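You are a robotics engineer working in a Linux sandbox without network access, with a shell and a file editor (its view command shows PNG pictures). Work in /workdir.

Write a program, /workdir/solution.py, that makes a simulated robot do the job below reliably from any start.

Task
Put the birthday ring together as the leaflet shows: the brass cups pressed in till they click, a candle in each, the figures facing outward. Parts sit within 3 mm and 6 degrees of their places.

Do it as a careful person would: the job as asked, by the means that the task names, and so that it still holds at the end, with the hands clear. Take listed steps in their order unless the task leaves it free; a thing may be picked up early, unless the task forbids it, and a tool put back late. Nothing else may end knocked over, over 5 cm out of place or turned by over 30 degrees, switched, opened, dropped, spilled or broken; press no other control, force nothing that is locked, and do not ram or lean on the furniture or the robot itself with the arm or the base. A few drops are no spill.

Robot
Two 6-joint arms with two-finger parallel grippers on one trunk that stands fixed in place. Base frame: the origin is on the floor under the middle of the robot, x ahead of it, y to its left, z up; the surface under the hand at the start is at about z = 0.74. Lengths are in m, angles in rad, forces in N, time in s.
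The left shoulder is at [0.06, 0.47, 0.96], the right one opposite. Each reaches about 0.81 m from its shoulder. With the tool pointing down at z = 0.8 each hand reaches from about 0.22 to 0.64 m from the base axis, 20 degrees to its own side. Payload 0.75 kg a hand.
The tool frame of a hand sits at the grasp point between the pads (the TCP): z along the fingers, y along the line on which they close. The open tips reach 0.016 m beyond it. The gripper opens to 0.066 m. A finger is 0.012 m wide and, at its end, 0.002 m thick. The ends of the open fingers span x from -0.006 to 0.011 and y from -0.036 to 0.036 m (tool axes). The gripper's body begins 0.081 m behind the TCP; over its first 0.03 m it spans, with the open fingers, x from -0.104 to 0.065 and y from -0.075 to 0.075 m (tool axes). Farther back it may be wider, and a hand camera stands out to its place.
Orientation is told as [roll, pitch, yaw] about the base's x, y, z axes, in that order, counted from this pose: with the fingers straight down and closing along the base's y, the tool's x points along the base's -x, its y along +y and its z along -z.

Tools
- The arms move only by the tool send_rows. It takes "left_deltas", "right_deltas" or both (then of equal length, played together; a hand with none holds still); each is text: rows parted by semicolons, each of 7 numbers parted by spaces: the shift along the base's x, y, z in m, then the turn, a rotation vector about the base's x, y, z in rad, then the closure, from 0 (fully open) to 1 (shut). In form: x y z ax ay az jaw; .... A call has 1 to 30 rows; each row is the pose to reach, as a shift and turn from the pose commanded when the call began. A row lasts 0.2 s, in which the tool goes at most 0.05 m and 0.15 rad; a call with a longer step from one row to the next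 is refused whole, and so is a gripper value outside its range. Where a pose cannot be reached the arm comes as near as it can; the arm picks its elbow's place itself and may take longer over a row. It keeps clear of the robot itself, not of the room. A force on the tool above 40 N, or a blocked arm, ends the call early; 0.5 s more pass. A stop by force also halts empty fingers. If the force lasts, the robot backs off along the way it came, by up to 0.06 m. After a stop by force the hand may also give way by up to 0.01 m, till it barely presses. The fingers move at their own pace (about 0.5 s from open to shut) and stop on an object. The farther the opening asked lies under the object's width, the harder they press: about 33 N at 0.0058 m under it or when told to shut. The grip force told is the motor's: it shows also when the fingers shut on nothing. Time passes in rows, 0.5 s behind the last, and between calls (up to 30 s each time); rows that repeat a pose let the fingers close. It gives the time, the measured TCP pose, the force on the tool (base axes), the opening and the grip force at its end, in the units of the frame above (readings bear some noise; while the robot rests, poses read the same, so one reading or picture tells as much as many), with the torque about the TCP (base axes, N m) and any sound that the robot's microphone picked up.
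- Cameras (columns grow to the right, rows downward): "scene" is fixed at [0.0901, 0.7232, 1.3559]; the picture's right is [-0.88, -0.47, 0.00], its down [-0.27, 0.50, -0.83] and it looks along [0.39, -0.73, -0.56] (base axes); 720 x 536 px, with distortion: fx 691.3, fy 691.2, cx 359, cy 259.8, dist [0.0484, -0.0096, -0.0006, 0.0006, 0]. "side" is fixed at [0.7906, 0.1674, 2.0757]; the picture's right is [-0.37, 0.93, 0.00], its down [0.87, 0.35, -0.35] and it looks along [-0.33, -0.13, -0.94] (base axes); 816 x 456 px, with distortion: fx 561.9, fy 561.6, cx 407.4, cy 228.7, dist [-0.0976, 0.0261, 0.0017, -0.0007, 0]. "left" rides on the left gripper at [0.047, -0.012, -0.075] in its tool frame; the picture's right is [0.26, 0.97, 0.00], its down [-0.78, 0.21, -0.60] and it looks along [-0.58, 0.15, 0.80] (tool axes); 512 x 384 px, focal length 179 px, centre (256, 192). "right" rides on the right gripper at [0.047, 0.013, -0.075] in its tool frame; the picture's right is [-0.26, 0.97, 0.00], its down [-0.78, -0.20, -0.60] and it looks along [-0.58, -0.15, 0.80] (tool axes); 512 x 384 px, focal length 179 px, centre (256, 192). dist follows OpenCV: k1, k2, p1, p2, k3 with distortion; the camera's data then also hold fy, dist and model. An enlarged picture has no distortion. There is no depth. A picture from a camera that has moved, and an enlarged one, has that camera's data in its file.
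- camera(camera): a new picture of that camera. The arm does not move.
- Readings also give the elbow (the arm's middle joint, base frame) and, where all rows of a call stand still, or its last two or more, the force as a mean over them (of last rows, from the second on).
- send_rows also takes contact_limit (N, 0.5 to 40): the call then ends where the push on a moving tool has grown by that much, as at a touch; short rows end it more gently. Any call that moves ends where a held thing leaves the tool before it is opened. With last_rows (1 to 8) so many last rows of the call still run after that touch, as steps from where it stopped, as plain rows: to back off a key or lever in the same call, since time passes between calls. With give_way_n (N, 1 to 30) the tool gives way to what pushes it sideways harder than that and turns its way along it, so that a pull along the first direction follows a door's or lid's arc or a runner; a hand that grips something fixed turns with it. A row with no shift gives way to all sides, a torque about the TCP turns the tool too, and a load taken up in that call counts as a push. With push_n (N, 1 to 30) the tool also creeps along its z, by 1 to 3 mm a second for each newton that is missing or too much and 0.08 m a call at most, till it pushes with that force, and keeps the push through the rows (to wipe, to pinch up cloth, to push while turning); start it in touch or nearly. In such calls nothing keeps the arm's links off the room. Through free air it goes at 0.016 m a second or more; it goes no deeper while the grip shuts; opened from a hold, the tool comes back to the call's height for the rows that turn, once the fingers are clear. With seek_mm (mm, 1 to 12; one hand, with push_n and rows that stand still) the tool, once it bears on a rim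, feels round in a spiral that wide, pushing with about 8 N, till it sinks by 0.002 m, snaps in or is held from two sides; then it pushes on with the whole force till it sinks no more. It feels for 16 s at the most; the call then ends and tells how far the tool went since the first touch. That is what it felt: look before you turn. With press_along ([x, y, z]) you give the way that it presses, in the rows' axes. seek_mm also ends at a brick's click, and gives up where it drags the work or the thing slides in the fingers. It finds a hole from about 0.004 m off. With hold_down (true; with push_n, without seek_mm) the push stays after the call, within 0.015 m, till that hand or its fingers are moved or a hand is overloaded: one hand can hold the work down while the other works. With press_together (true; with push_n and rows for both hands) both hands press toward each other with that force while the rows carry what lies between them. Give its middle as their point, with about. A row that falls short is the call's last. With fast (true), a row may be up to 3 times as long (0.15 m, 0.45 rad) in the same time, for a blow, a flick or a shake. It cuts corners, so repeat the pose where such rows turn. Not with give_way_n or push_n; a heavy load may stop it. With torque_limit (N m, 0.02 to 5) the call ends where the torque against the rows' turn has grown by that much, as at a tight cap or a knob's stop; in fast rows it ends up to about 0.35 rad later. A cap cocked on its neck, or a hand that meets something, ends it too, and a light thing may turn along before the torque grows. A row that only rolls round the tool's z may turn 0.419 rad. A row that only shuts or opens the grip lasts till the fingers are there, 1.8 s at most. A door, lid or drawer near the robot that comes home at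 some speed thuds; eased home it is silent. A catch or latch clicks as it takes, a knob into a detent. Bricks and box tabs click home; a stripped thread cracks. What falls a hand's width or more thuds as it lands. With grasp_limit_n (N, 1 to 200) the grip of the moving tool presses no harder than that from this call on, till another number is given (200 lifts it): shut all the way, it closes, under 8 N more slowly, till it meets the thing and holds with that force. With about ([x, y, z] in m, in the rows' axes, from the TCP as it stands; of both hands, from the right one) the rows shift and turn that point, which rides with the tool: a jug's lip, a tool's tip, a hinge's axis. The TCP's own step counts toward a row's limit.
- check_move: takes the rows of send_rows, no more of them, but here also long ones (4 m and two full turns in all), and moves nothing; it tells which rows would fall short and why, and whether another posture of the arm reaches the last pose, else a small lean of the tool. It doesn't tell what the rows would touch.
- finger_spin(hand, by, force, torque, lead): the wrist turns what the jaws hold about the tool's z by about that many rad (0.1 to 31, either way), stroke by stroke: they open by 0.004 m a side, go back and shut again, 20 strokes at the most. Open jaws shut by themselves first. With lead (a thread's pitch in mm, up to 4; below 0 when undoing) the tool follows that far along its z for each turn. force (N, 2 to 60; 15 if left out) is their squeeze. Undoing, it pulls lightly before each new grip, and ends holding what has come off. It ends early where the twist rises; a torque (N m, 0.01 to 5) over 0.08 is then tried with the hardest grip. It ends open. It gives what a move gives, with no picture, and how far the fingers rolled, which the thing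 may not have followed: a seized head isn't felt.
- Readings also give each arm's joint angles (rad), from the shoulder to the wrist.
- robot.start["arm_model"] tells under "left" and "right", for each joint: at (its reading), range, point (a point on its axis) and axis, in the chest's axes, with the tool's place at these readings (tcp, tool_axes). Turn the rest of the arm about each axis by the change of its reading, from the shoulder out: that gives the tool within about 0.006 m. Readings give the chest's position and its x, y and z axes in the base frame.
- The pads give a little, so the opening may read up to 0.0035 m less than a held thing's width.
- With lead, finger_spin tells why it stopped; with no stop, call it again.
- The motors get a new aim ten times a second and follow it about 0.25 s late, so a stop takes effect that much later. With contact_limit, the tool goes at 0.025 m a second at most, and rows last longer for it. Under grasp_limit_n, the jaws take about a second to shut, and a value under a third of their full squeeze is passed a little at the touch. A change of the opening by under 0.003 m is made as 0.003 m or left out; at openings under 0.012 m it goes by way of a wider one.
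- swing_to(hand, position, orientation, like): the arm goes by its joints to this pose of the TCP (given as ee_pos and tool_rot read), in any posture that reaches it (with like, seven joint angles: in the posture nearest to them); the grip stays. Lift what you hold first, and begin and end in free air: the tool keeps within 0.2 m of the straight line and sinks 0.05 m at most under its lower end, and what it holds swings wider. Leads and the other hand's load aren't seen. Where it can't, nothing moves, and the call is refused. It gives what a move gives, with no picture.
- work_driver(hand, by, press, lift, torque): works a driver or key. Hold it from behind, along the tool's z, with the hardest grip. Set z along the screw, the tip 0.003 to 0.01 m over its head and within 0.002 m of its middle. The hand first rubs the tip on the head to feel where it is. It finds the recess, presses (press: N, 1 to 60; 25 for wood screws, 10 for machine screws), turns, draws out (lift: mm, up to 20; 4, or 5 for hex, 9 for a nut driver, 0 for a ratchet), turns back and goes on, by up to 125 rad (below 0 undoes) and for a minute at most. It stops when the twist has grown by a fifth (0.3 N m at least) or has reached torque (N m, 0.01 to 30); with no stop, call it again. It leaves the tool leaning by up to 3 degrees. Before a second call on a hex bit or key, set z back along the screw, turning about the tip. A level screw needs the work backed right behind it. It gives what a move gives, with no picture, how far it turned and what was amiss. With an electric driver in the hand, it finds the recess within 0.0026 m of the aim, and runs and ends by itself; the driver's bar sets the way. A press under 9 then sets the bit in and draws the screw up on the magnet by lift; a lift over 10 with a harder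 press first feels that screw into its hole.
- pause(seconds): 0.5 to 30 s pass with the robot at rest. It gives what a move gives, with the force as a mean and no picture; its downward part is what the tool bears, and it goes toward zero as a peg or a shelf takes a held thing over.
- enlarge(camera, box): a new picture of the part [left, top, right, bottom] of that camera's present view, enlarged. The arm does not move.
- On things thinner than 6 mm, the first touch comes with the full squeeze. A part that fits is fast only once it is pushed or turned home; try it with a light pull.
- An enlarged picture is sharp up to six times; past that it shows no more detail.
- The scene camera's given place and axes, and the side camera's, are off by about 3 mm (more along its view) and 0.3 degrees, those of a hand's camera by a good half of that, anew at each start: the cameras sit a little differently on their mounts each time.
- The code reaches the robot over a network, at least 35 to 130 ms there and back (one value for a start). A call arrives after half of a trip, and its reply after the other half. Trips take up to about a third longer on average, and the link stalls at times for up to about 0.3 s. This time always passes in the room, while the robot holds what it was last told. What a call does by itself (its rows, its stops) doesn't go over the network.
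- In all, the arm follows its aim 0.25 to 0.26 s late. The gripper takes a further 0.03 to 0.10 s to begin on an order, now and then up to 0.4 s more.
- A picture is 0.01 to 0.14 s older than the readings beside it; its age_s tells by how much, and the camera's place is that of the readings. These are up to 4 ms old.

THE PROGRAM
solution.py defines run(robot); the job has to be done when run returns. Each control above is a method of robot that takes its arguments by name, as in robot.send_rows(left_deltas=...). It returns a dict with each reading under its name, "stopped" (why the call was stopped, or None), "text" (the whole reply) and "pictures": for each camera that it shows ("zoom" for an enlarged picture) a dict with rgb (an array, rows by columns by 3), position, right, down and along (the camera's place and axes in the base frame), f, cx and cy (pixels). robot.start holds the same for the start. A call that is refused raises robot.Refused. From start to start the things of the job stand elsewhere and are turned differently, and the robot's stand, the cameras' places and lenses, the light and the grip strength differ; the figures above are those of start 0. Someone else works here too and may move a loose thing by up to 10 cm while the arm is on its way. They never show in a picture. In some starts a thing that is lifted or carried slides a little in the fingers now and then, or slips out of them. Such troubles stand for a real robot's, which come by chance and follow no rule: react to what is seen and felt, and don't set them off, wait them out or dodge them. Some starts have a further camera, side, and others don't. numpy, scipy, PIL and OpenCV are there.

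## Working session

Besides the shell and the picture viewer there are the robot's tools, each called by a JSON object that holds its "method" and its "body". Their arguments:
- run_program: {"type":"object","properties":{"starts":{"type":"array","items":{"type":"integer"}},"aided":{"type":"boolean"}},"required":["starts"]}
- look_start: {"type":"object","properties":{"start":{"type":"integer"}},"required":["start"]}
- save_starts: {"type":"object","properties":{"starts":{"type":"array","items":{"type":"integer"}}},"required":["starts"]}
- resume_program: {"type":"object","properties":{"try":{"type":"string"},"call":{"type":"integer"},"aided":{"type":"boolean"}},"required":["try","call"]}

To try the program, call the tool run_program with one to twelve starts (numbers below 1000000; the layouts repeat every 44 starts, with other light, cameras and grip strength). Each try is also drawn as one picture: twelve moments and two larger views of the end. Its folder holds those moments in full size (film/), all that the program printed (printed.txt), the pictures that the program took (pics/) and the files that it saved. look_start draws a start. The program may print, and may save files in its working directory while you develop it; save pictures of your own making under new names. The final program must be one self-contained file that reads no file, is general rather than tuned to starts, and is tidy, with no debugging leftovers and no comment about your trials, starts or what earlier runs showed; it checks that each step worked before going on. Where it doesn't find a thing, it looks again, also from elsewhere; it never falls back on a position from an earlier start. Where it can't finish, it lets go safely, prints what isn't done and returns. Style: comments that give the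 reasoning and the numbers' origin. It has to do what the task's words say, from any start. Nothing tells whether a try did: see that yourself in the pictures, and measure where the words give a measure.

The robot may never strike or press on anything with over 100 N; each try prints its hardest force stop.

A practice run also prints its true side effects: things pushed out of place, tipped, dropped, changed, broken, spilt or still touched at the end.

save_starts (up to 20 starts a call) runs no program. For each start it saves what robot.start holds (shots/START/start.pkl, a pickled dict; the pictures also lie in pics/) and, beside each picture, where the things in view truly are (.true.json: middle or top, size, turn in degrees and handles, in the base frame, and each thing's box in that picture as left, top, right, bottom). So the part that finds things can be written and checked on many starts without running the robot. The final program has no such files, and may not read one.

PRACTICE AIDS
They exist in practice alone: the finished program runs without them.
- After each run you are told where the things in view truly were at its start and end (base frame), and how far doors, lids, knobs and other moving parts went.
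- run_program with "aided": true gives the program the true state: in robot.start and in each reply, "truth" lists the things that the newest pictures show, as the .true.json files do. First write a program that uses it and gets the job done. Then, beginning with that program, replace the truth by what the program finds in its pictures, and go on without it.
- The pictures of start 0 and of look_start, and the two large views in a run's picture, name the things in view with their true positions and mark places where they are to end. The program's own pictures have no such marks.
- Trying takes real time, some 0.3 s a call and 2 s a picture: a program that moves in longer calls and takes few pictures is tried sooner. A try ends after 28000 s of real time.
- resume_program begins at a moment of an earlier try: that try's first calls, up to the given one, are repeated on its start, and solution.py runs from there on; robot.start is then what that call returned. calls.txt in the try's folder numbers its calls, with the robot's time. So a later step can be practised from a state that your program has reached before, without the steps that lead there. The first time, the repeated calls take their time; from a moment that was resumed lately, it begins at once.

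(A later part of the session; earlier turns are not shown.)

```bash
cd /workdir && cat src/k_job.py
```

```text
from j_errand import *


# ---------------------------------------------------------------- the job

PATIENCE = 30                      # for one place: each move counts one, and three if it fails
SQUARE = 1.2 * MM                  # with the joints' other play, that keeps every part within 2.5 mm
SETBACKS = 25                      # after so many in all, more trying is likelier to do harm than good


class Place:
    """A place in the ring: the part that goes there, and its seat in the frame of the quarter that
    holds it. A place can be filled only after the one that it needs."""

    def __init__(self, kind, quarter=None, seat=None, needs=None):
        self.kind, self.quarter, self.seat, self.needs = kind, quarter, seat, needs or quarter
        self.thing, self.effort = None, 0

    def __str__(self):
        if self.kind in QUARTERS:
            return f"the {self.kind} quarter"
        return f"a {self.kind} in the {self.quarter.kind} quarter"

    @property
    def filled(self):
        return self.thing is not None and self.thing.seated

    @property
    def done(self):
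        return self.filled and (self.kind != "cup" or self.thing.clicked)

    def misfit(self, T, under):
        """How far a part at T is shifted and turned from its seat, with the quarter at under."""
        foot = pose(None, KNOB * (self.kind in QUARTERS))
        off = difference(T @ foot, under @ self.seat @ foot)
        yaw = {"cup": 0, "candle": 0, "flower": wrap(2 * off[5]) / 2, "heart": wrap(2 * off[5]) / 2}
        return norm(off[:3]), max(lean_of(T), abs(yaw.get(self.kind, off[5])))


def leaflet_places():
    """All places, in the order of the leaflet's steps."""
    quarters = [Place("blue")]
    for kind in QUARTERS[1:]:
        quarters.append(Place(kind, quarters[-1], NEXT_QUARTER))
    holes = [Place(kind, quarter, seat_in(hole, kind)) for quarter in quarters
             for hole, kind in enumerate(LEAFLET[quarter.kind])]
    cups = [hole for hole in holes if hole.kind == "cup"]
    candles = [Place("candle", cup.quarter, shifted(cup.seat, UP * (CUP_HEIGHT - DEPTH["candle"])), cup)
               for cup in cups]
    return quarters + cups + candles + [hole for kind in FIGURES for hole in holes if hole.kind == kind]


class Job:
    """Does whichever of the leaflet's steps comes first among those that are not done."""

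    def __init__(self, robot):
        self.world, self.places = World(robot), leaflet_places()
        self.site = self.errand = None
        self.force = 20.0          # what the last cup took
        self.shear = np.zeros(3)   # how far the ring was last seen out of square
        self.setbacks = 0

    def undone(self):
        return [place for place in self.places if not place.done]

    @property
    def ring(self):
        """The pose of the ring's centre: where its first quarter lies, or else as planned."""
        blue = self.places[0]
        return blue.thing.T @ pose(None, (0, -RING_RADIUS, 0)) if blue.filled else self.site

    def goal(self, place):
        if place.quarter is None:
            return quarter_places(self.ring)[0]
        return (place.quarter.thing.T if place.quarter.filled else self.goal(place.quarter)) @ place.seat

    def set_aside(self, thing):
        goal = next(self.goal(place) for place in self.places if place.kind == thing.kind and not place.filled)
        move = plan_move(self.world, thing, goal, keep_out=[*self.ring[:2, 3], 0.115, TABLE])
        if move is None:
            return False
        errand = self.errand = Errand(self.world, thing, move)
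        if errand.approach():
            errand.pick()
            errand.put_down(move.end)
        return True

    def unblock(self, thing, goal):
        """Move the loose part away that keeps the hands from a thing or from its goal, if one does."""
        world = self.world
        others = [other for other in world.things if not other.seated and other is not thing and other.kind != "candle"]
        for T in (thing.T, goal):
            others.sort(key=lambda other: norm(other.T[:2, 3] - T[:2, 3]))
            if np.isinf(Stand(world, thing.kind, T, world.room(thing)).costs.min()):
                for count in range(1, 4):
                    if np.isfinite(Stand(world, thing.kind, T, world.room(thing, *others[:count])).costs.min()):
                        if any(self.set_aside(other) for other in others[:count][::-1]):
                            return True
        return False

    def step(self, place):
        """One pick and place toward filling a place."""
        world = self.world
        if place.filled:
            return self.press(place)
        if place.kind in QUARTERS and any(self.set_aside(thing) for thing in in_the_way(world, self.ring)):
            return
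        goal = self.goal(place)
        loose = sorted((thing for thing in world.of_kind(place.kind) if not thing.seated),
                       key=lambda thing: norm(thing.T[:2, 3] - goal[:2, 3]))
        if not loose:
            raise Stuck(f"no {place.kind} is to be seen")
        if place.kind == "five":
            world.read_five(loose[0])
        # A part that is in its place already, as one that has dropped into it, is left there.
        off = difference(loose[0].T, goal) * [1, 1, 1, 0, 0, 0.05 * (place.kind in QUARTERS)]
        if norm(off) < 10 * MM and self.accept(place, loose[0]):
            return
        for thing in loose:
            move = plan_move(world, thing, goal)
            if move is not None:
                break
        else:
            if self.unblock(thing, goal):
                return
            move = plan_move(world, thing, goal, tight=True)
            if move is None:
                raise Stuck(f"no hand can bring the {thing} to its place")
        errand = self.errand = Errand(world, thing, move)
        if not errand.approach():
            return
        errand.pick()
        errand.arm.clicked = False
        if not move.final or place.quarter is None:
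            errand.put_down(move.end)
        elif place.kind == QUARTERS[-1]:
            errand.close_ring(place.quarter.thing, self.places[0].thing)
        elif place.kind in QUARTERS:
            errand.join(place.quarter.thing)
        else:
            errand.plug(place.quarter.thing, place.seat)
        thing.clicked = errand.arm.clicked
        if move.final and not self.accept(place, thing):
            raise Missing(thing, "does not sit right")

    def sits(self, place, thing, view):
        """Whether a picture shows a part in its seat. The joints and holes have half a millimetre
        of play, so a part that is not in lies far off; 4.5 mm covers the picture's error in depth."""
        try:
            under, T = self.world.measure(view, [place.quarter.thing, thing], 3 * MM)
        except Missing:
            return False
        shift, angle = place.misfit(T, under)
        return shift < (3 if place.kind in QUARTERS else 4.5) * MM and (angle < 4.5 * DEG or place.kind == "cup")

    def accept(self, place, thing):
        """Count a place as filled if a close picture shows the part in it."""
        if place.quarter is not None:
            foot = apply(thing.T, KNOB * (place.kind in QUARTERS))
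            outline = outline_of(thing.kind, thing.T)
            if place.kind in QUARTERS:
                outline = outline[norm(outline - foot) < 0.05]
            if not any(self.sits(place, thing, view) for view in self.world.close_looks(foot + UP * 0.02, outline)):
                return False
            if place.kind not in QUARTERS:
                thing.put(self.goal(place), place.quarter.thing)
        place.thing, thing.seated = thing, True
        return True

    def press(self, place):
        """Press a cup home by its rim with both fingertips, harder each time till it clicks."""
        world, cup = self.world, place.thing
        for room in (pressing_room(world.room(cup)), world.room(cup)):
            stand = pressing_stand(world, cup.T, room)
            if np.isfinite(stand.costs.min()):
                break
        else:
            if self.unblock(cup, cup.T):
                return
            raise Stuck("no hand can press a cup home")
        move = Move(world, stand, stand, True)
        arm, tool = move.arm, move.start @ move.grip.T
        tip = lowest_tip(tool)
        world.use(arm)
        arm.jaw = 1 - 18 * MM / OPEN

        def on_rim(T, height):
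            return shifted(tool, apply(T, UP * (CUP_HEIGHT + height)) - apply(tool, tip))

        for force in np.arange(self.force, 46, 6):
            world.travel(arm, on_rim(cup.T, 0.018))
            T, = world.measure(arm.close_view(outline_of("cup", cup.T), 0.03), [cup.base])
            arm.clicked = False
            if arm.dip(on_rim(T @ place.seat, 2 * MM), tip):
                arm.press(tip, force)
            arm.lift(0.018)
            if arm.clicked:
                cup.clicked, self.force = True, force
                return
        place.effort += PATIENCE // 3
        raise Trouble("a cup does not click home")

    def square(self):
        """Whatever is put into the ring may push it out of square, by up to 5 mm, as its joints have play.
        The yellow quarter is then drawn back along its chord; where that is much easier, by its figure."""
        if not self.places[3].filled:
            return
        world, across = self.world, self.places[2].thing
        handles = [across] + [five for five in world.of_kind("five") if five.seated]
        for draws_left in range(4, -1, -1):
            world.see_ring()
            goal = quarter_places(self.ring)[2]
            self.shear = goal[:3, 0] * ((goal - across.T)[:3, 3] @ goal[:3, 0])
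            if norm(self.shear) < SQUARE or not draws_left:
                return
            stands = {thing: Stand(world, thing.kind, thing.T, world.room(thing), MOVE_COST * (thing is not across))
                      for thing in handles}
            handle = min(stands, key=lambda thing: stands[thing].costs.min())
            if np.isinf(stands[handle].costs.min()):
                return
            errand = self.errand = Errand(world, handle, Move(world, stands[handle], stands[handle], True))
            seat = handle.local
            if errand.approach():
                errand.draw(self.shear)
                handle.local = seat
                across.T = shifted(across.T, self.shear)

    def look_over(self):
        """See that nothing has come loose; each part has to show in its seat from one side at least.
        Cups that have clicked are fast."""
        doubtful = [place for place in self.places[1:] if place.filled and place.kind != "cup"]
        for view in self.world.look_round(self.ring[:2, 3]) if doubtful else ():
            doubtful = [place for place in doubtful if not self.sits(place, place.thing, view)]
            if not doubtful:
                return
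        if doubtful:
            raise Missing(doubtful[0].thing, "is not to be seen in its place")

    def review(self):
        """After a search: which of the quarters still lie joined, and on a site that will do.
        Once they carry something, they are not taken up again."""
        ring = self.world.ring
        if any(place.filled for place in self.places[4:]):
            return
        for place in self.places[1:4]:
            if place.filled:
                shift, _ = place.misfit(place.thing.T, place.quarter.thing.T)
                place.thing.seated = place.quarter.filled and shift < APART * 0.75
        if ring and len(self.world.ring) == 1:
            ring[0].seated = norm(difference(self.ring, self.site) * [1, 1, 0, 0, 0, 0.1]) < APART

    def recover(self, trouble):
        """Get the hand clear, and look for what is not where it was thought to be."""
        troubles = [trouble]
        for _ in range(3):
            try:
                if self.errand:
                    self.errand.give_up()
                self.errand = None
                for thing in {trouble.thing for trouble in troubles if isinstance(trouble, Missing)}:
                    if thing in self.world.things:
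                        self.world.find_again(thing)
                if any(isinstance(trouble, Stuck) for trouble in troubles):
                    self.world.survey()
                return self.review()
            except Trouble as again:
                troubles.append(again)
        raise troubles[-1]

    def attempt(self, action, *arguments):
        """Whether an action went through; if not, all is made ready for another go."""
        self.errand = None
        try:
            action(*arguments)
            return True
        except Trouble as trouble:
            print(f"Looking again, since {trouble}.")
            self.recover(trouble)
        self.setbacks += 1
        if self.setbacks == SETBACKS:
            raise Trouble("too much has gone wrong")
        return False

    def next_place(self):
        return next((place for place in self.undone() if place.effort < PATIENCE
                     and (place.needs is None or place.needs.filled)), None)

    def prepare(self):
        self.world.begin()
        for _ in range(2):
            self.site = plan_ring(self.world)
            if self.site is not None:
                return
            self.world.survey()
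        raise Trouble("there is no room for the ring")

    def build(self):
        """The ring is squared whenever one kind of part is done."""
        kind = None
        for _ in range(3):
            while place := self.next_place():
                if place.kind == kind:
                    place.effort += 1 if self.attempt(self.step, place) else 3
                else:
                    kind = place.kind
                    self.attempt(self.square)
            if self.attempt(self.square) and self.attempt(self.look_over):
                return
        raise Trouble("the ring does not pass the last look")

    def withdraw(self):
        if self.errand and self.errand.held is not None:
            self.errand.abandon()
        with contextlib.suppress(Trouble):
            self.world.use(None)


def run(robot):
    job = Job(robot)
    try:
        job.prepare()
        job.build()
    except (Trouble, robot.Refused) as trouble:
        print(f"Giving up, since {trouble}.")
    job.withdraw()
    for place in job.undone():
        print(f"Not done: {place}{', which has not clicked' * place.filled}.")
    if norm(job.shear) > 2.5 * MM:
        print(f"Not done: the ring lies {norm(job.shear) / MM:.0f} mm out of square.")
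```

```bash
cd /workdir && cat src/j_errand.py
```

```text
from i_plan import *


# ---------------------------------------------------------------- picking and placing

TIPS = np.array([(x, 0, 16) for x in (-1, 7.3)]) * MM    # the ends of the fingers' last edge
# The chamfers take a part from 2 mm off. After three misses at the middle, it is tried round it.
TRIES = np.vstack([np.zeros((3, 2)), arc(0, 0, 1.5, 0, 576, 5)]) * MM
OVER_RING = UP * (RING_HEIGHT + 15 * MM)


def lowest_tip(tool):
    return TIPS[apply(tool, TIPS)[:, 2].argmin()]


class Errand:
    """One pick and place. While the part is gripped, held is its pose in the tool frame."""

    def __init__(self, world, thing, move):
        self.world, self.thing, self.kind, self.move = world, thing, thing.kind, move
        self.arm, self.grip, self.opening = move.arm, move.grip, move.grip.opening(move.skew)
        self.held = self.origin = None

    def over(self, tool, T):
        """A tool pose raised till the fingertips are 15 mm over the part at T."""
        top = outline_of(self.kind, T)[:, 2].max()
        return shifted(tool, UP * (top + 15 * MM - apply(tool, TIPS)[:, 2].min()))

    def holds(self):
        # The pads give, so the opening reads up to 3.5 mm under the part's width.
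        return self.held is not None and -4.5 * MM < self.arm.width - self.grip.width < 3 * MM

    def check(self, moved=True):
        """Make sure that a move ran to its end with the part still in the fingers."""
        if self.held is not None:
            self.thing.put(self.arm.T @ self.held)
            if not self.holds():
                raise Missing(self.thing, "slipped out of the fingers")
        if not moved:
            raise Trouble(f"the {self.arm.name} arm was stopped: {self.arm.stop}")

    def approach(self):
        """Look at the part from close above; False if the move has to be planned again."""
        arm, thing, planned = self.arm, self.thing, self.move.start
        self.world.use(arm)
        thing.T, arm.jaw = planned, 1 - self.opening / OPEN
        self.world.travel(arm, self.over(self.grip.tool(planned, self.move.skew), planned))
        self.origin, = self.world.measure(arm.close_view(outline_of(self.kind, planned)), [thing], 5 * MM)
        off = difference(thing.T, planned)
        return norm(off[:2]) < 4 * MM and norm(off[3:]) < 8 * DEG

    def grasp(self):
        """Shut the fingers on the part; returns its pose in the tool frame."""
        arm, tool = self.arm, self.grip.tool(self.origin, self.move.skew)
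        self.check(arm.glide(tool, 0.008))
        for _ in range(5):
            # Sideways the fingers centre the part; along their width and length they do not.
            if norm(((arm.T[:3, 3] - tool[:3, 3]) @ tool[:3, :3]) * [1, 0.7, 1]) > 2.2 * MM:
                step = arm.joints(tool) - arm.q
                self.check(arm.nudge(step * (np.abs(step) > [0.001, 0.001, 0.002, 0.01, 0.008, 0.02])))
        if norm(arm.T[:3, 3] - tool[:3, 3]) > 5 * MM:
            raise Missing(self.thing, "cannot be reached by the fingers")
        pinch = apply(inverse(arm.T) @ tool, PINCH)
        arm.set_jaw(0)
        return shifted(inverse(self.grip.T), (pinch - PINCH) * [1, 0, 1])

    def open_up(self):
        """Open the fingers and rise clear of the part."""
        arm = self.arm
        arm.set_jaw(self.opening)
        self.check(arm.lift(self.over(arm.T, self.thing.T)[2, 3] - arm.T[2, 3]))

    def draw(self, shift):
        """Slide a part of the ring a little way along the table, without taking it out of its seat."""
        self.origin = pose(self.move.start[:3, :3], self.origin[:3, 3])
        tool = shifted(self.origin, shift + UP * MM) @ inverse(self.grasp())
        self.check(self.arm.dip(tool, PINCH, height=1 * MM) and self.arm.relax())
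        self.open_up()

    def pick(self):
        self.held = self.grasp()
        self.check()
        self.check(self.arm.lift(0.03))
        self.see_held(self.arm.close_view(outline_of(self.kind, self.thing.T)), self.move.skew)

    def see_held(self, view, skew=0.0):
        """Fit the held part; between the pads it can slide and swivel, but hardly move across them.
        Friction may have kept a part that was taken askew from turning all the way."""
        tool = view.tool

        def fitted(T, x=0.0, z=0.0, swivel=0.0, twist=0.7 * DEG, yaw=0.0):
            pinch = apply(tool, PINCH)
            T = pose(turn(tool[:3, 1] * swivel + UP * yaw), pinch + tool[:3, :3] @ [x, 0, z]) @ shifted(T, -pinch)
            prior = spread([2 * MM, 0.4 * MM, 1.3 * MM], [twist, 3 * DEG, twist], tool[:3, :3])
            # That holds at the pinch, and is carried over to the part's origin.
            lever = np.eye(6)
            lever[:3, 3:] = cross(np.eye(3), pinch - T[:3, 3]).T
            body = Body(self.kind, T, lever.T @ prior @ lever)
            fit([view], [body], None, (), narrowing(3 * MM * view.f / 0.1))
            return body

        body = max((fitted(tool @ self.held, twist=0.7 * DEG + abs(skew) / 4, yaw=-angle)
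                    for angle in {0, skew / 2, skew}), key=lambda body: body.score)
        for _ in range(3):
            # A part that has slid by more than 3 mm is found only from a start that is nearer to it.
            # Most parts then score about 0.5, but a cup's circles still fit when it has swivelled.
            if body.score > (0.94 if self.kind == "cup" else 0.68):
                break
            starts = itertools.product((0, -4 * MM, 4 * MM), (0, 4 * MM), (0, -8 * DEG, 8 * DEG))
            bodies = [fitted(body.T, *start, 1.5 * DEG) for start in starts]
            if self.kind == "cup" and lean_of(self.origin) > 10 * DEG:
                # Taken lying, a cup may point anywhere, as the pads touch only its rim.
                bodies += [fitted(T, twist=3 * DEG) for T in turned(body.T, UP * CUP_HEIGHT, tips(8 * DEG, 32 * DEG))]
            best = max(bodies, key=lambda body: body.score)
            if best.score < body.score + 0.05 or best.matched <= body.matched:
                break
            body = best
        if body.score < FITS:
            raise Trouble(f"the {self.thing} cannot be made out in the fingers")
        self.held = inverse(tool) @ body.T

    def carry(self, T):
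        try:
            self.world.travel(self.arm, T @ inverse(self.held), self.thing, self.held)
        finally:
            self.check()

    def hover(self, T):
        """Bring the held part to a pose, and see how it lies in the fingers there."""
        self.carry(T)
        self.see_held(self.arm.close_view(outline_of(self.kind, self.thing.T)))

    def bring_to(self, T):
        """The tool's pose that puts the held part at T, or at the nearest pose that looks the same."""
        now = self.arm.T @ self.held
        if self.kind in ("cup", "candle") and T[2, 2] > 0.9:
            T = pose(aligning(now[:3, 2], T[:3, 2]) @ now[:3, :3], T[:3, 3])
        else:
            T = min(twins(self.kind, T), key=lambda twin: norm(difference(twin, now)[3:]))
        return T @ inverse(self.held)

    def height_over(self, T):
        return (self.arm.T @ self.held)[2, 3] - T[2, 3]

    def sinks_into(self, seat):
        """Go down till something bears the part, and tell whether it has then come to its seat."""
        moved = self.arm.sink(self.height_over(seat) + 4 * MM)
        seated = self.height_over(seat) < 4.5 * MM
        self.check(moved or seated)
        return seated

    def let_go(self, base=None):
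        self.arm.relax()
        self.thing.put(self.arm.T @ self.held, base)
        self.held = None
        self.open_up()

    def put_down(self, T):
        arm, thing = self.arm, self.thing
        self.hover(shifted(T, UP * 15 * MM))
        self.check(arm.glide(shifted(T, UP * 3 * MM) @ inverse(self.held), 0.004))
        if not self.sinks_into(T):
            raise Trouble(f"something lies under the {thing}")
        self.let_go()
        thing.T = shifted(T, (thing.T[:3, 3] - T[:3, 3]) * [1, 1, 0])
        self.world.measure(arm.close_view(outline_of(self.kind, thing.T)), [thing])

    def insert(self, locate, point, span=0.0):
        """Lower the part into its seat, which locate looks for, with the given point of it first."""
        arm, depth = self.arm, DEPTH[self.kind]
        for offset in TRIES:
            seat = locate()
            entry = shifted(seat, np.r_[offset, depth - 1 * MM])
            self.check(arm.dip(self.bring_to(entry), apply(self.held, point), span))
            if self.sinks_into(seat):
                return
            # The part stands on the rim of its seat. That tells its height, and so its distance
            # along the line of sight, which is what a picture tells least well.
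            sight = unit(apply(arm.T @ self.held, point) - (arm.T @ arm.eye)[:3, 3])
            lower = 0.6 * np.clip(self.height_over(seat) - depth + 1 * MM, -3 * MM, 3 * MM)
            self.held = shifted(self.held, sight @ arm.T[:3, :3] * lower / max(-sight[2], 0.6))
            self.check(arm.lift(max(depth + 12 * MM - self.height_over(seat), 5 * MM)))
        raise Trouble(f"the {self.thing} does not go in")

    def see_past(self, quarter, points, hover):
        """Where a quarter is, seen from near a hovering pose of the held part, but so that neither
        it nor the hand hides these points of the quarter's own frame."""
        arm, tool, points = self.arm, hover @ inverse(self.held), apply(quarter.T, points)
        whole = HandView(arm, arm.frame)
        cover = cv2.dilate(whole.hidden | whole.draw(SOLIDS[self.kind], arm.T @ self.held), np.ones((7, 7)))
        room = self.world.room(self.thing)
        load = np.vstack([hand_points(arm, arm.width), apply(self.held, part_points(self.kind))])

        def worth(T):
            pixels = whole.project(apply(arm.T @ inverse(T), points))
            shown = np.mean(whole.inside(pixels, 10) & ~whole.lookup(cover, pixels))
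            # The flatter the line of sight, the more an error in height shows as one in place.
            sight = (T @ arm.eye)[:3, 3] - points.mean(0)
            slant = max(norm(sight[:2]) / sight[2] - max(0.5, np.tan(lean_of(T @ pose(DOWN))) + 0.3), 0)
            return min(shown, 0.85) - slant - norm(T[:3, 3] - tool[:3, 3]) / 0.2

        steps = np.array([-110, -80, -60, -40, -25, -12, 0, 12, 25, 40, 60, 80, 110]) * MM
        poses = sorted((shifted(tool, (x, y, z)) for x in steps for y in steps for z in (0, 0.02, 0.04)), key=worth)
        best = next((T for T in poses[::-1] if arm.reaches(T) and room.clearance(apply(T, load)) >= 8 * MM
                     and arm.joints(T)[2] > min(arm.joints(tool)[2], EASY_ELBOW) - 0.02), tool)
        self.carry(best @ self.held)
        return self.world.measure(arm.close_view(points, 0.025), [quarter], held=(self.thing, self.held))[0]

    def plug(self, quarter, seat):
        """Set a cup, candle or figure into a quarter, in whose frame seat is its pose."""
        depth = DEPTH[self.kind]
        mouth = apply(seat, np.insert(arc(0, 0, CUP_RIM, 0, 360, 24), 2, depth, axis=1))
        raised = UP * (depth + 12 * MM)

        def locate():
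            T = self.see_past(quarter, mouth, shifted(self.move.end, raised)) @ seat
            self.hover(self.bring_to(shifted(T, raised)) @ self.held)
            return T

        self.insert(locate, np.zeros(3))
        self.let_go(quarter)

    def see_end(self, quarter, end):
        """Where a quarter is, seen by its knob or its socket."""
        rim = SOLIDS[self.kind][0].rings[-1]
        return self.see_past(quarter, rim[norm(rim - end) < 0.055], shifted(self.move.end, OVER_RING))

    def join(self, before):
        """Lower a quarter's knob into the socket before it."""
        def locate():
            seat = self.see_end(before, SOCKET) @ NEXT_QUARTER
            self.hover(shifted(seat, OVER_RING))
            return seat

        self.insert(locate, KNOB, 0.04)
        self.let_go()
        self.thing.T = before.T @ NEXT_QUARTER

    def close_ring(self, before, after):
        """Lower the last quarter into both joints. The play of the others leaves its gap up to 4 mm
        off. So it goes in tilted, knob first, which draws the quarter before it along till its own
        socket, 9 mm higher, is over the knob after it."""
        arm = self.arm
        for offset in TRIES:
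            seat = self.see_end(before, SOCKET) @ NEXT_QUARTER
            first, second = apply(seat, KNOB), apply(self.see_end(after, KNOB), KNOB)
            level = aligning(unit(apply(seat, SOCKET) - first), unit(second - first)) @ seat[:3, :3]
            tilted = level @ rot_y(4.5 * DEG)
            self.hover(pose(tilted, first - tilted @ KNOB + OVER_RING))
            knob_in, socket_in = (pose(tilted, place - tilted @ end + np.r_[offset, RING_HEIGHT - 1 * MM])
                                  for end, place in ((KNOB, first), (SOCKET, second)))
            self.check(arm.dip(self.bring_to(knob_in), apply(self.held, KNOB), 0.06))
            self.check(arm.glide(self.bring_to(shifted(knob_in, -UP * 4.5 * MM))))
            self.check(arm.dip(self.bring_to(socket_in), apply(self.held, SOCKET), 0.06, 4.5 * MM))
            seat = pose(level, second - level @ SOCKET)
            self.check(arm.glide(self.bring_to(shifted(seat, UP * 8 * MM))))
            if self.sinks_into(seat):
                self.let_go()
                self.thing.T = seat
                return
            self.check(arm.lift(OVER_RING[2] - self.height_over(seat)))
        raise Trouble(f"the {self.thing} does not go in")

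    def give_up(self):
        """After trouble: put back what is still held, and get the hand clear."""
        arm = self.arm
        if self.holds():
            self.carry(shifted(self.origin, UP * 0.03))
            with contextlib.suppress(Trouble):
                self.see_held(arm.close_view(outline_of(self.kind, self.thing.T)))
            if self.kind == "candle" and self.origin[2, 2] > 0.9:
                self.insert(lambda: self.origin, np.zeros(3))      # into the hole in its rack
            else:
                self.check(arm.dip(self.bring_to(shifted(self.origin, UP * 15 * MM)), self.held[:3, 3]))
                self.sinks_into(self.origin)
            self.let_go()
            self.thing.T = self.origin
        else:
            self.held = None
            arm.set_jaw(max(self.opening, arm.width))
            arm.lift(0.04)

    def abandon(self):
        """Set down what is held wherever the hand is."""
        if self.holds():
            self.arm.sink(outline_of(self.kind, self.arm.T @ self.held)[:, 2].min() - TABLE + 4 * MM)
        self.held = None
        self.give_up()
```

```bash
cd /workdir && cat src/e_finding.py
```

```text
from d_arm import *


# ---------------------------------------------------------------- finding the parts

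CELL = 3 * MM
LAYERS = np.array([4, 11, 19, 28, 38, 49, 61]) * MM      # heights over the table
AREA = (np.array([0.14, -0.52]), np.array([0.82, 0.52]))  # all that the hands can reach on it


def grid_points(area, z):
    x, y = np.meshgrid(*(np.arange(low, high, CELL) for low, high in zip(*area)), indexing="ij")
    return np.stack([x, y, np.full_like(x, z)], -1)


def seen_at(view, points, image, hidden):
    """A picture's values at a grid of points, and weights that are zero where it shows none."""
    pixels = view.project(points)
    depth = view.depth(points)
    shown = view.inside(pixels, 1) & (depth > 0.02) & (view.sample(pixels, hidden) == 0)
    # Pictures count by their sharpness, up to the half millimetre per pixel that is of use.
    return view.sample(pixels, image), shown * np.minimum(view.f / np.maximum(depth, 0.02) / 2000, 1) ** 2


def colour_volume(views, colour, area, layers, known=()):
    """How far the views agree on a colour in each cell of space. Things known hide their part; but
    something may have dropped on a quarter, so over one all counts that stands out from it."""
    points = np.concatenate([grid_points(area, TABLE + z) for z in layers])
    total = weights = 0.0
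    for view in views:
        like, hidden, low = view.likeness(colour), view.hidden.copy(), np.zeros_like(view.hidden)
        for kind, T in known:
            mask = cv2.dilate(view.draw(SOLIDS[kind], T), np.ones((3, 3), np.uint8))
            if kind not in QUARTERS:
                hidden |= mask
            elif mask.any():
                low |= mask
                level = np.log(view.rgb[mask > 0] + 8.0)
                like[mask > 0] *= np.clip(norm(level - np.median(level, 0)) / 0.12 - 1, 0, 1)
        like, weight = seen_at(view, points, like, hidden)
        weight *= (points[..., 2] > TABLE + RING_HEIGHT) | (view.sample(view.project(points), low) == 0)
        total, weights = total + like * weight, weights + weight
    # A cell that no picture shows speaks neither for the colour nor against it.
    volume = (total + 0.3 * 0.02) / (weights + 0.02)
    return volume.reshape(len(layers), -1, volume.shape[1])


def proposals(views, kind, area=AREA, known=(), anyhow=False, least=0.45):
    """Poses of a part that are filled with its colour: for one place after another, the best few."""
    layers = LAYERS[1:2] if kind in QUARTERS and not anyhow else LAYERS
    volume = colour_volume(views, SOLIDS[kind][0].colour, area, layers, known)
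    seeds = np.argwhere(volume.max(0) > 0.55)
    volume = np.pad(volume, ((0, 0), (30, 30), (30, 30)))
    over = np.zeros(len(seeds), bool)
    for other, T in known:
        if other in QUARTERS and anyhow:
            over |= norm(area[0] + seeds[:, None] * CELL - apply(T, CORES[other])[:, :2]).min(1) < 20 * MM
    rests = [(T, True) for T in resting_poses(kind)] + [(T, over) for T in raised_poses(kind) if over.any()]
    options, ways, scores = [], [], []
    for way, (rest, borne) in enumerate(rests):
        standing = abs(rest[2, 2]) > 0.9 and kind not in QUARTERS
        for yaw in range(0, 360 if not standing else 180 if kind in FIGURES else 1, 10):
            T = pose(rot_z(yaw * DEG)) @ rest
            core = apply(T, CORES[kind])
            middle = np.zeros(2) if kind in QUARTERS else core[:, :2].mean(0)
            cells = seeds[:, None] + 30 + np.rint((core[:, :2] - middle) / CELL).astype(int)
            layer = np.abs(core[:, 2:] - TABLE - layers).argmin(1)
            scores.append(volume[layer, cells[..., 0], cells[..., 1]].mean(1) * borne)
            options.append(shifted(T, np.r_[-middle, 0]))
            ways.append(way)
    scores = np.array(scores)
    apart = 70 * MM if kind in QUARTERS else 30 * MM if kind in FIGURES else 20 * MM
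    while scores.size and scores.max() > least:
        near = norm(seeds - seeds[scores.max(0).argmax()]) * CELL < apart
        best, chosen = scores[:, near].max(1), []
        for i in np.argsort(-best):
            alike = [options[j] for j in chosen if ways[j] == ways[i]]
            if (best[i] > 0.75 * best.max() and len(alike) < 2
                    and all(norm(difference(options[i], T)[3:]) > 35 * DEG for T in alike)):
                chosen.append(i)
        # Where a pose fits over a patch of cells, the patch's middle is taken.
        places = [area[0] + seeds[near][scores[i, near] > best[i] - 0.03].mean(0) * CELL for i in chosen]
        yield best.max(), [shifted(options[i], np.r_[place, 0]) for i, place in zip(chosen, places)]
        scores[:, near] = 0


def resting_body(kind, T, shift=5 * MM, yaw=15 * DEG):
    """A body for a part at rest. One that stands flat is no higher or more tipped than it is known
    to be, but for a candle, which has room to lean in its rack."""
    rise, tip = (0.2 * MM, 0.1 * DEG) if abs(T[2, 2]) > np.cos(3.5 * DEG) else (2 * MM, 4 * DEG)
    if kind == "candle" and T[2, 2] > 0.9:
        return Body(kind, T, spread([shift, shift, 2 * MM], [2 * DEG, 2 * DEG, yaw]), 15 * MM)
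    return Body(kind, T, spread([shift, shift, rise], [tip, tip, yaw]))


def turned(T, point, vectors):
    """T turned about a point by each of some rotation vectors, all in its own frame."""
    return [T @ pose(turn(vector), point - turn(vector) @ point) for vector in vectors]


def tips(step, most):
    """Rotation vectors that tip the z axis every way, about step apart and up to most."""
    return [np.r_[axis, 0] for angle in np.arange(step, most + step / 2, step)
            for axis in arc(0, 0, angle, 0, 360, int(2 * np.pi * np.sin(angle) / step) + 2)[1:]]


def tumbled(kind, T):
    """Poses near T in which a part may lean on something. A cup's colour tells nothing of its axis."""
    angle = (8 if kind in QUARTERS else 15 if kind == "candle" else 25) * DEG
    vectors = tips(30 * DEG, 150 * DEG) if kind == "cup" else np.vstack([np.eye(3), -np.eye(3)]) * angle
    return [T] + turned(T, CORES[kind].mean(0), vectors)


def showing(views, kind, T, most=5):
    """The views that show a part best."""
    def worth(view):
        core = apply(T, CORES[kind])
        pixels = view.project(core)
        share = np.mean(view.inside(pixels, 2) & ~view.lookup(view.hidden, pixels) & (view.depth(core) > 0.02))
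        return share ** 2 * view.f / norm(core.mean(0) - view.T[:3, 3]) * (share > 0.3)

    return [view for view in sorted(views, key=worth, reverse=True)[:most] if worth(view) > 0]


def best_fit(views, bodies, known):
    for body in bodies:
        reach = 4 * MM * max(view.f / view.depth(body.T[:3, 3]) for view in views)
        fit(views, [body], None, known, (max(reach, 5), max(reach / 2, 4), 3))
    return max(bodies, key=lambda body: body.score)


def scored(views, best, known):
    """The views disagree by some millimetres, so a body is scored in each on its own. The worst of
    several is left out, since in one of them something unknown may stand in front."""
    alone = [Body(best.kind, best.T, spread(2.5 * MM, 0.5 * DEG), best.sunk) for _ in views]
    for view, body in zip(views, alone):
        fit([view], [body], None, known, (8, 4, 3))
    alone = sorted(alone, key=lambda body: body.score)[len(alone) > 3:]
    best.matched, best.count = np.sum([(body.matched, body.count) for body in alone], 0)
    return best


def find(views, kind, wanted, area, known, anyhow):
    """Parts of a kind that the views show: for each its fitted body and how well its colour fills it.
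    Once parts have been handled, they may lie anyhow."""
    found = []
    for _, (colour_score, poses) in zip(range(30), proposals(views, kind, area, known, anyhow)):
        if chosen := showing(views, kind, poses[0]):
            best = best_fit(chosen, [resting_body(kind, T) for T in poses], known)
            if colour_score > 0.65 and best.score < 0.7:
                # Colour places a part only to a cell or two, and a fit may stick that far off.
                other = best_fit(chosen, [resting_body(kind, shifted(best.before, np.r_[offset, 0]))
                                          for offset in arc(0, 0, 1.5 * CELL, 0, 300, 6)], known)
                best = max(best, other, key=lambda body: body.score)
            found.append((scored(chosen, best, known), colour_score))
    if anyhow and sum(body.score > 0.8 for body, _ in found) < wanted:
        for i, (body, colour_score) in enumerate(found[:wanted + 8]):
            if body.score <= 0.8 and (chosen := showing(views, kind, body.T)):
                leaning = [Body(kind, T, spread(5 * MM, 15 * DEG)) for T in tumbled(kind, body.T)]
                other = scored(chosen, best_fit(chosen, leaning, known), known)
                if other.score > body.score + 0.08:
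                    found[i] = other, colour_score
    return found


# ---------------------------------------------------------------- calibrating the arms
# The hands lie some degrees from where they are read, mostly through the joints' zeros. Seeing
# the same parts from many postures gives those zeros, and the parts' places along with them.

ERROR_SPREAD = np.r_[0.025, 0.010, 0.010, 0.055, 0.055, 0.055, [4 * MM] * 3, [0.005] * 3,
                     [0.7 * MM] * 3, [0.004] * 3]


def camera_shift(views):
    """How far a camera sits from its nominal place, from where it sees the open fingertips."""
    shifts = []
    for view in views:
        view.T, view.hidden = view.arm.mount, np.zeros_like(view.hidden)
        tips = Body("fingertips", np.eye(4), spread(2.5 * MM, 1e-4))
        fit([view], [tips], reaches=(24, 12, 6, 3))
        shifts.append((tips.matched, -tips.T[:3, 3]))
    shifts.sort(key=lambda item: -item[0])
    return np.median([shift for _, shift in shifts[:len(shifts) // 2 + 1]], 0)


class Sighting:
    """A part's pose as one picture alone has it, and how well that picture tells it."""

    def __init__(self, view, index, body, information):
        self.view, self.index, self.camera, self.T = view, index, view.T, body.T
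        sight = body.T[:3, 3] - view.T[:3, 3]
        # A blurred outline seems a little too large or small, which spoils the distance of small
        # parts; the readings themselves are good to half a millimetre and a tenth of a degree.
        blur = np.r_[sight * (0.004 if body.kind in QUARTERS else 0.05), np.zeros(3)]
        noise = np.diag(np.r_[[0.7 * MM] * 3, [0.003] * 3] ** 2)
        self.information = np.linalg.inv(np.linalg.inv(information) + np.outer(blur, blur) + noise)


def sighting(view, index, kind, T, others, slack):
    """Fit a part to one picture, from a pose that may be off by slack; None if it does not fit."""
    tip = 0.1 if kind in QUARTERS else 0.03
    body = Body(kind, T, spread(2 * slack, [tip, tip, 0.15]), resting_body(kind, T).sunk)
    reach = slack * view.f / view.depth(T[:3, 3])
    H = fit([view], [body], None, others, [r for r in (reach, reach * 0.6, reach * 0.3) if r > 4] + [4, 3])
    if body.score > 0.6 and body.matched > (40 if kind in QUARTERS else 12):
        return Sighting(view, index, body, H[6:, 6:] - 0.9 * body.prior)
    return None


def adjust(arms, sightings, parts, centres):
    """Solve for the arms' errors, which scatter about centres, and the poses of parts."""
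    base = 18 * len(arms)
    for round_ in range(8):
        size = base + 6 * len(parts)
        H, g = np.zeros((size, size)), np.zeros(size)
        for i, arm in enumerate(arms):
            k = slice(18 * i, 18 * i + 18)
            H[k, k], g[k] = np.diag(ERROR_SPREAD ** -2), (centres[i] - arm.errors) / ERROR_SPREAD ** 2
        for i, part in enumerate(parts):
            k = slice(base + 6 * i, base + 6 * i + 6)
            H[k, k], g[k] = part.prior, -part.prior @ difference(part.T, part.before)
        slopes = {view: camera_slopes(view) for view in {s.view for s in sightings}}
        for s in sightings:
            camera, slope = slopes[s.view]
            T = parts[s.index].T
            miss = difference(s.camera @ inverse(camera) @ T, s.T)
            moved = np.vstack([slope[:3] + cross(slope[3:].T, T[:3, 3] - camera[:3, 3]).T, slope[3:]])
            J = np.c_[-moved, np.eye(6)]
            # The first rounds forgive much; the later ones leave out what does not agree.
            W = s.information / (1 + miss @ s.information @ miss / (9 * 4.0 ** max(4 - round_, 0)))
            k = np.r_[18 * arms.index(s.view.arm) + np.arange(18), base + 6 * s.index + np.arange(6)]
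            H[np.ix_(k, k)] += J.T @ W @ J
            g[k] -= J.T @ W @ miss
        step = np.linalg.solve(H, g)
        for i, arm in enumerate(arms):
            arm.calibrate(arm.errors + step[18 * i:18 * i + 18])
        for i, part in enumerate(parts):
            part.T = nudged(part.T, step[base + 6 * i:base + 6 * i + 6])


def camera_slopes(view):
    """A view's camera pose, and how it changes with each of its arm's errors."""
    arm, errors = view.arm, view.arm.errors
    poses = []
    for step in np.vstack([np.eye(18) * 1e-5, np.zeros(18)]):
        arm.calibrate(errors + step)
        poses.append(arm.tool(view.q) @ arm.eye)
    return poses[-1], np.array([difference(T, poses[-1]) for T in poses[:-1]]).T / 1e-5


def first_sightings(views):
    """The quarters as each picture alone shows them, before the arms are calibrated."""
    sightings = []
    for view in views:
        for index, kind in enumerate(QUARTERS):
            for _, (_, poses) in zip(range(2), proposals([view], kind, least=0.65)):
                sightings.append(sighting(view, index, kind, poses[0], (), 12 * MM))
    return [s for s in sightings if s is not None]


def calibrate(arms, views):
    """Find the arms' errors and the four quarters; None if a quarter was not seen."""
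    centres = []
    for arm in arms:
        own = [view for view in views if view.arm is arm]
        arm.white = np.median([table_white(view.raw) for view in own], 0)
        for view in own:
            view.balance(arm.white)
        centres.append(np.r_[np.zeros(12), camera_shift(own), np.zeros(3)])
        arm.calibrate(centres[-1])
        for view in own:
            view.place()
    sightings, parts = first_sightings(views), []
    for index, kind in enumerate(QUARTERS):
        poses = [s.T for s in sightings if s.index == index]
        if len(poses) < 2:
            return None
        # The sighting nearest to the others starts each quarter off, so stray ones do not.
        T = min(poses, key=lambda T: sum(min(norm(T[:2, 3] - U[:2, 3]), 0.06) for U in poses))
        parts.append(resting_body(kind, flat(*T[:2, 3], yaw_of(T)), 0.1, 1.0))
    for slack in (6 * MM, 3 * MM, None):
        adjust(arms, sightings, parts, centres)
        for view in views:
            view.place()
        if slack:
            sightings = [sighting(view, index, part.kind, part.T,
                                  [(other.kind, other.T) for other in parts if other is not part], slack)
                         for index, part in enumerate(parts)
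                         for view in showing(views, part.kind, part.T, len(views))]
            sightings = [s for s in sightings if s is not None]
    return parts
```

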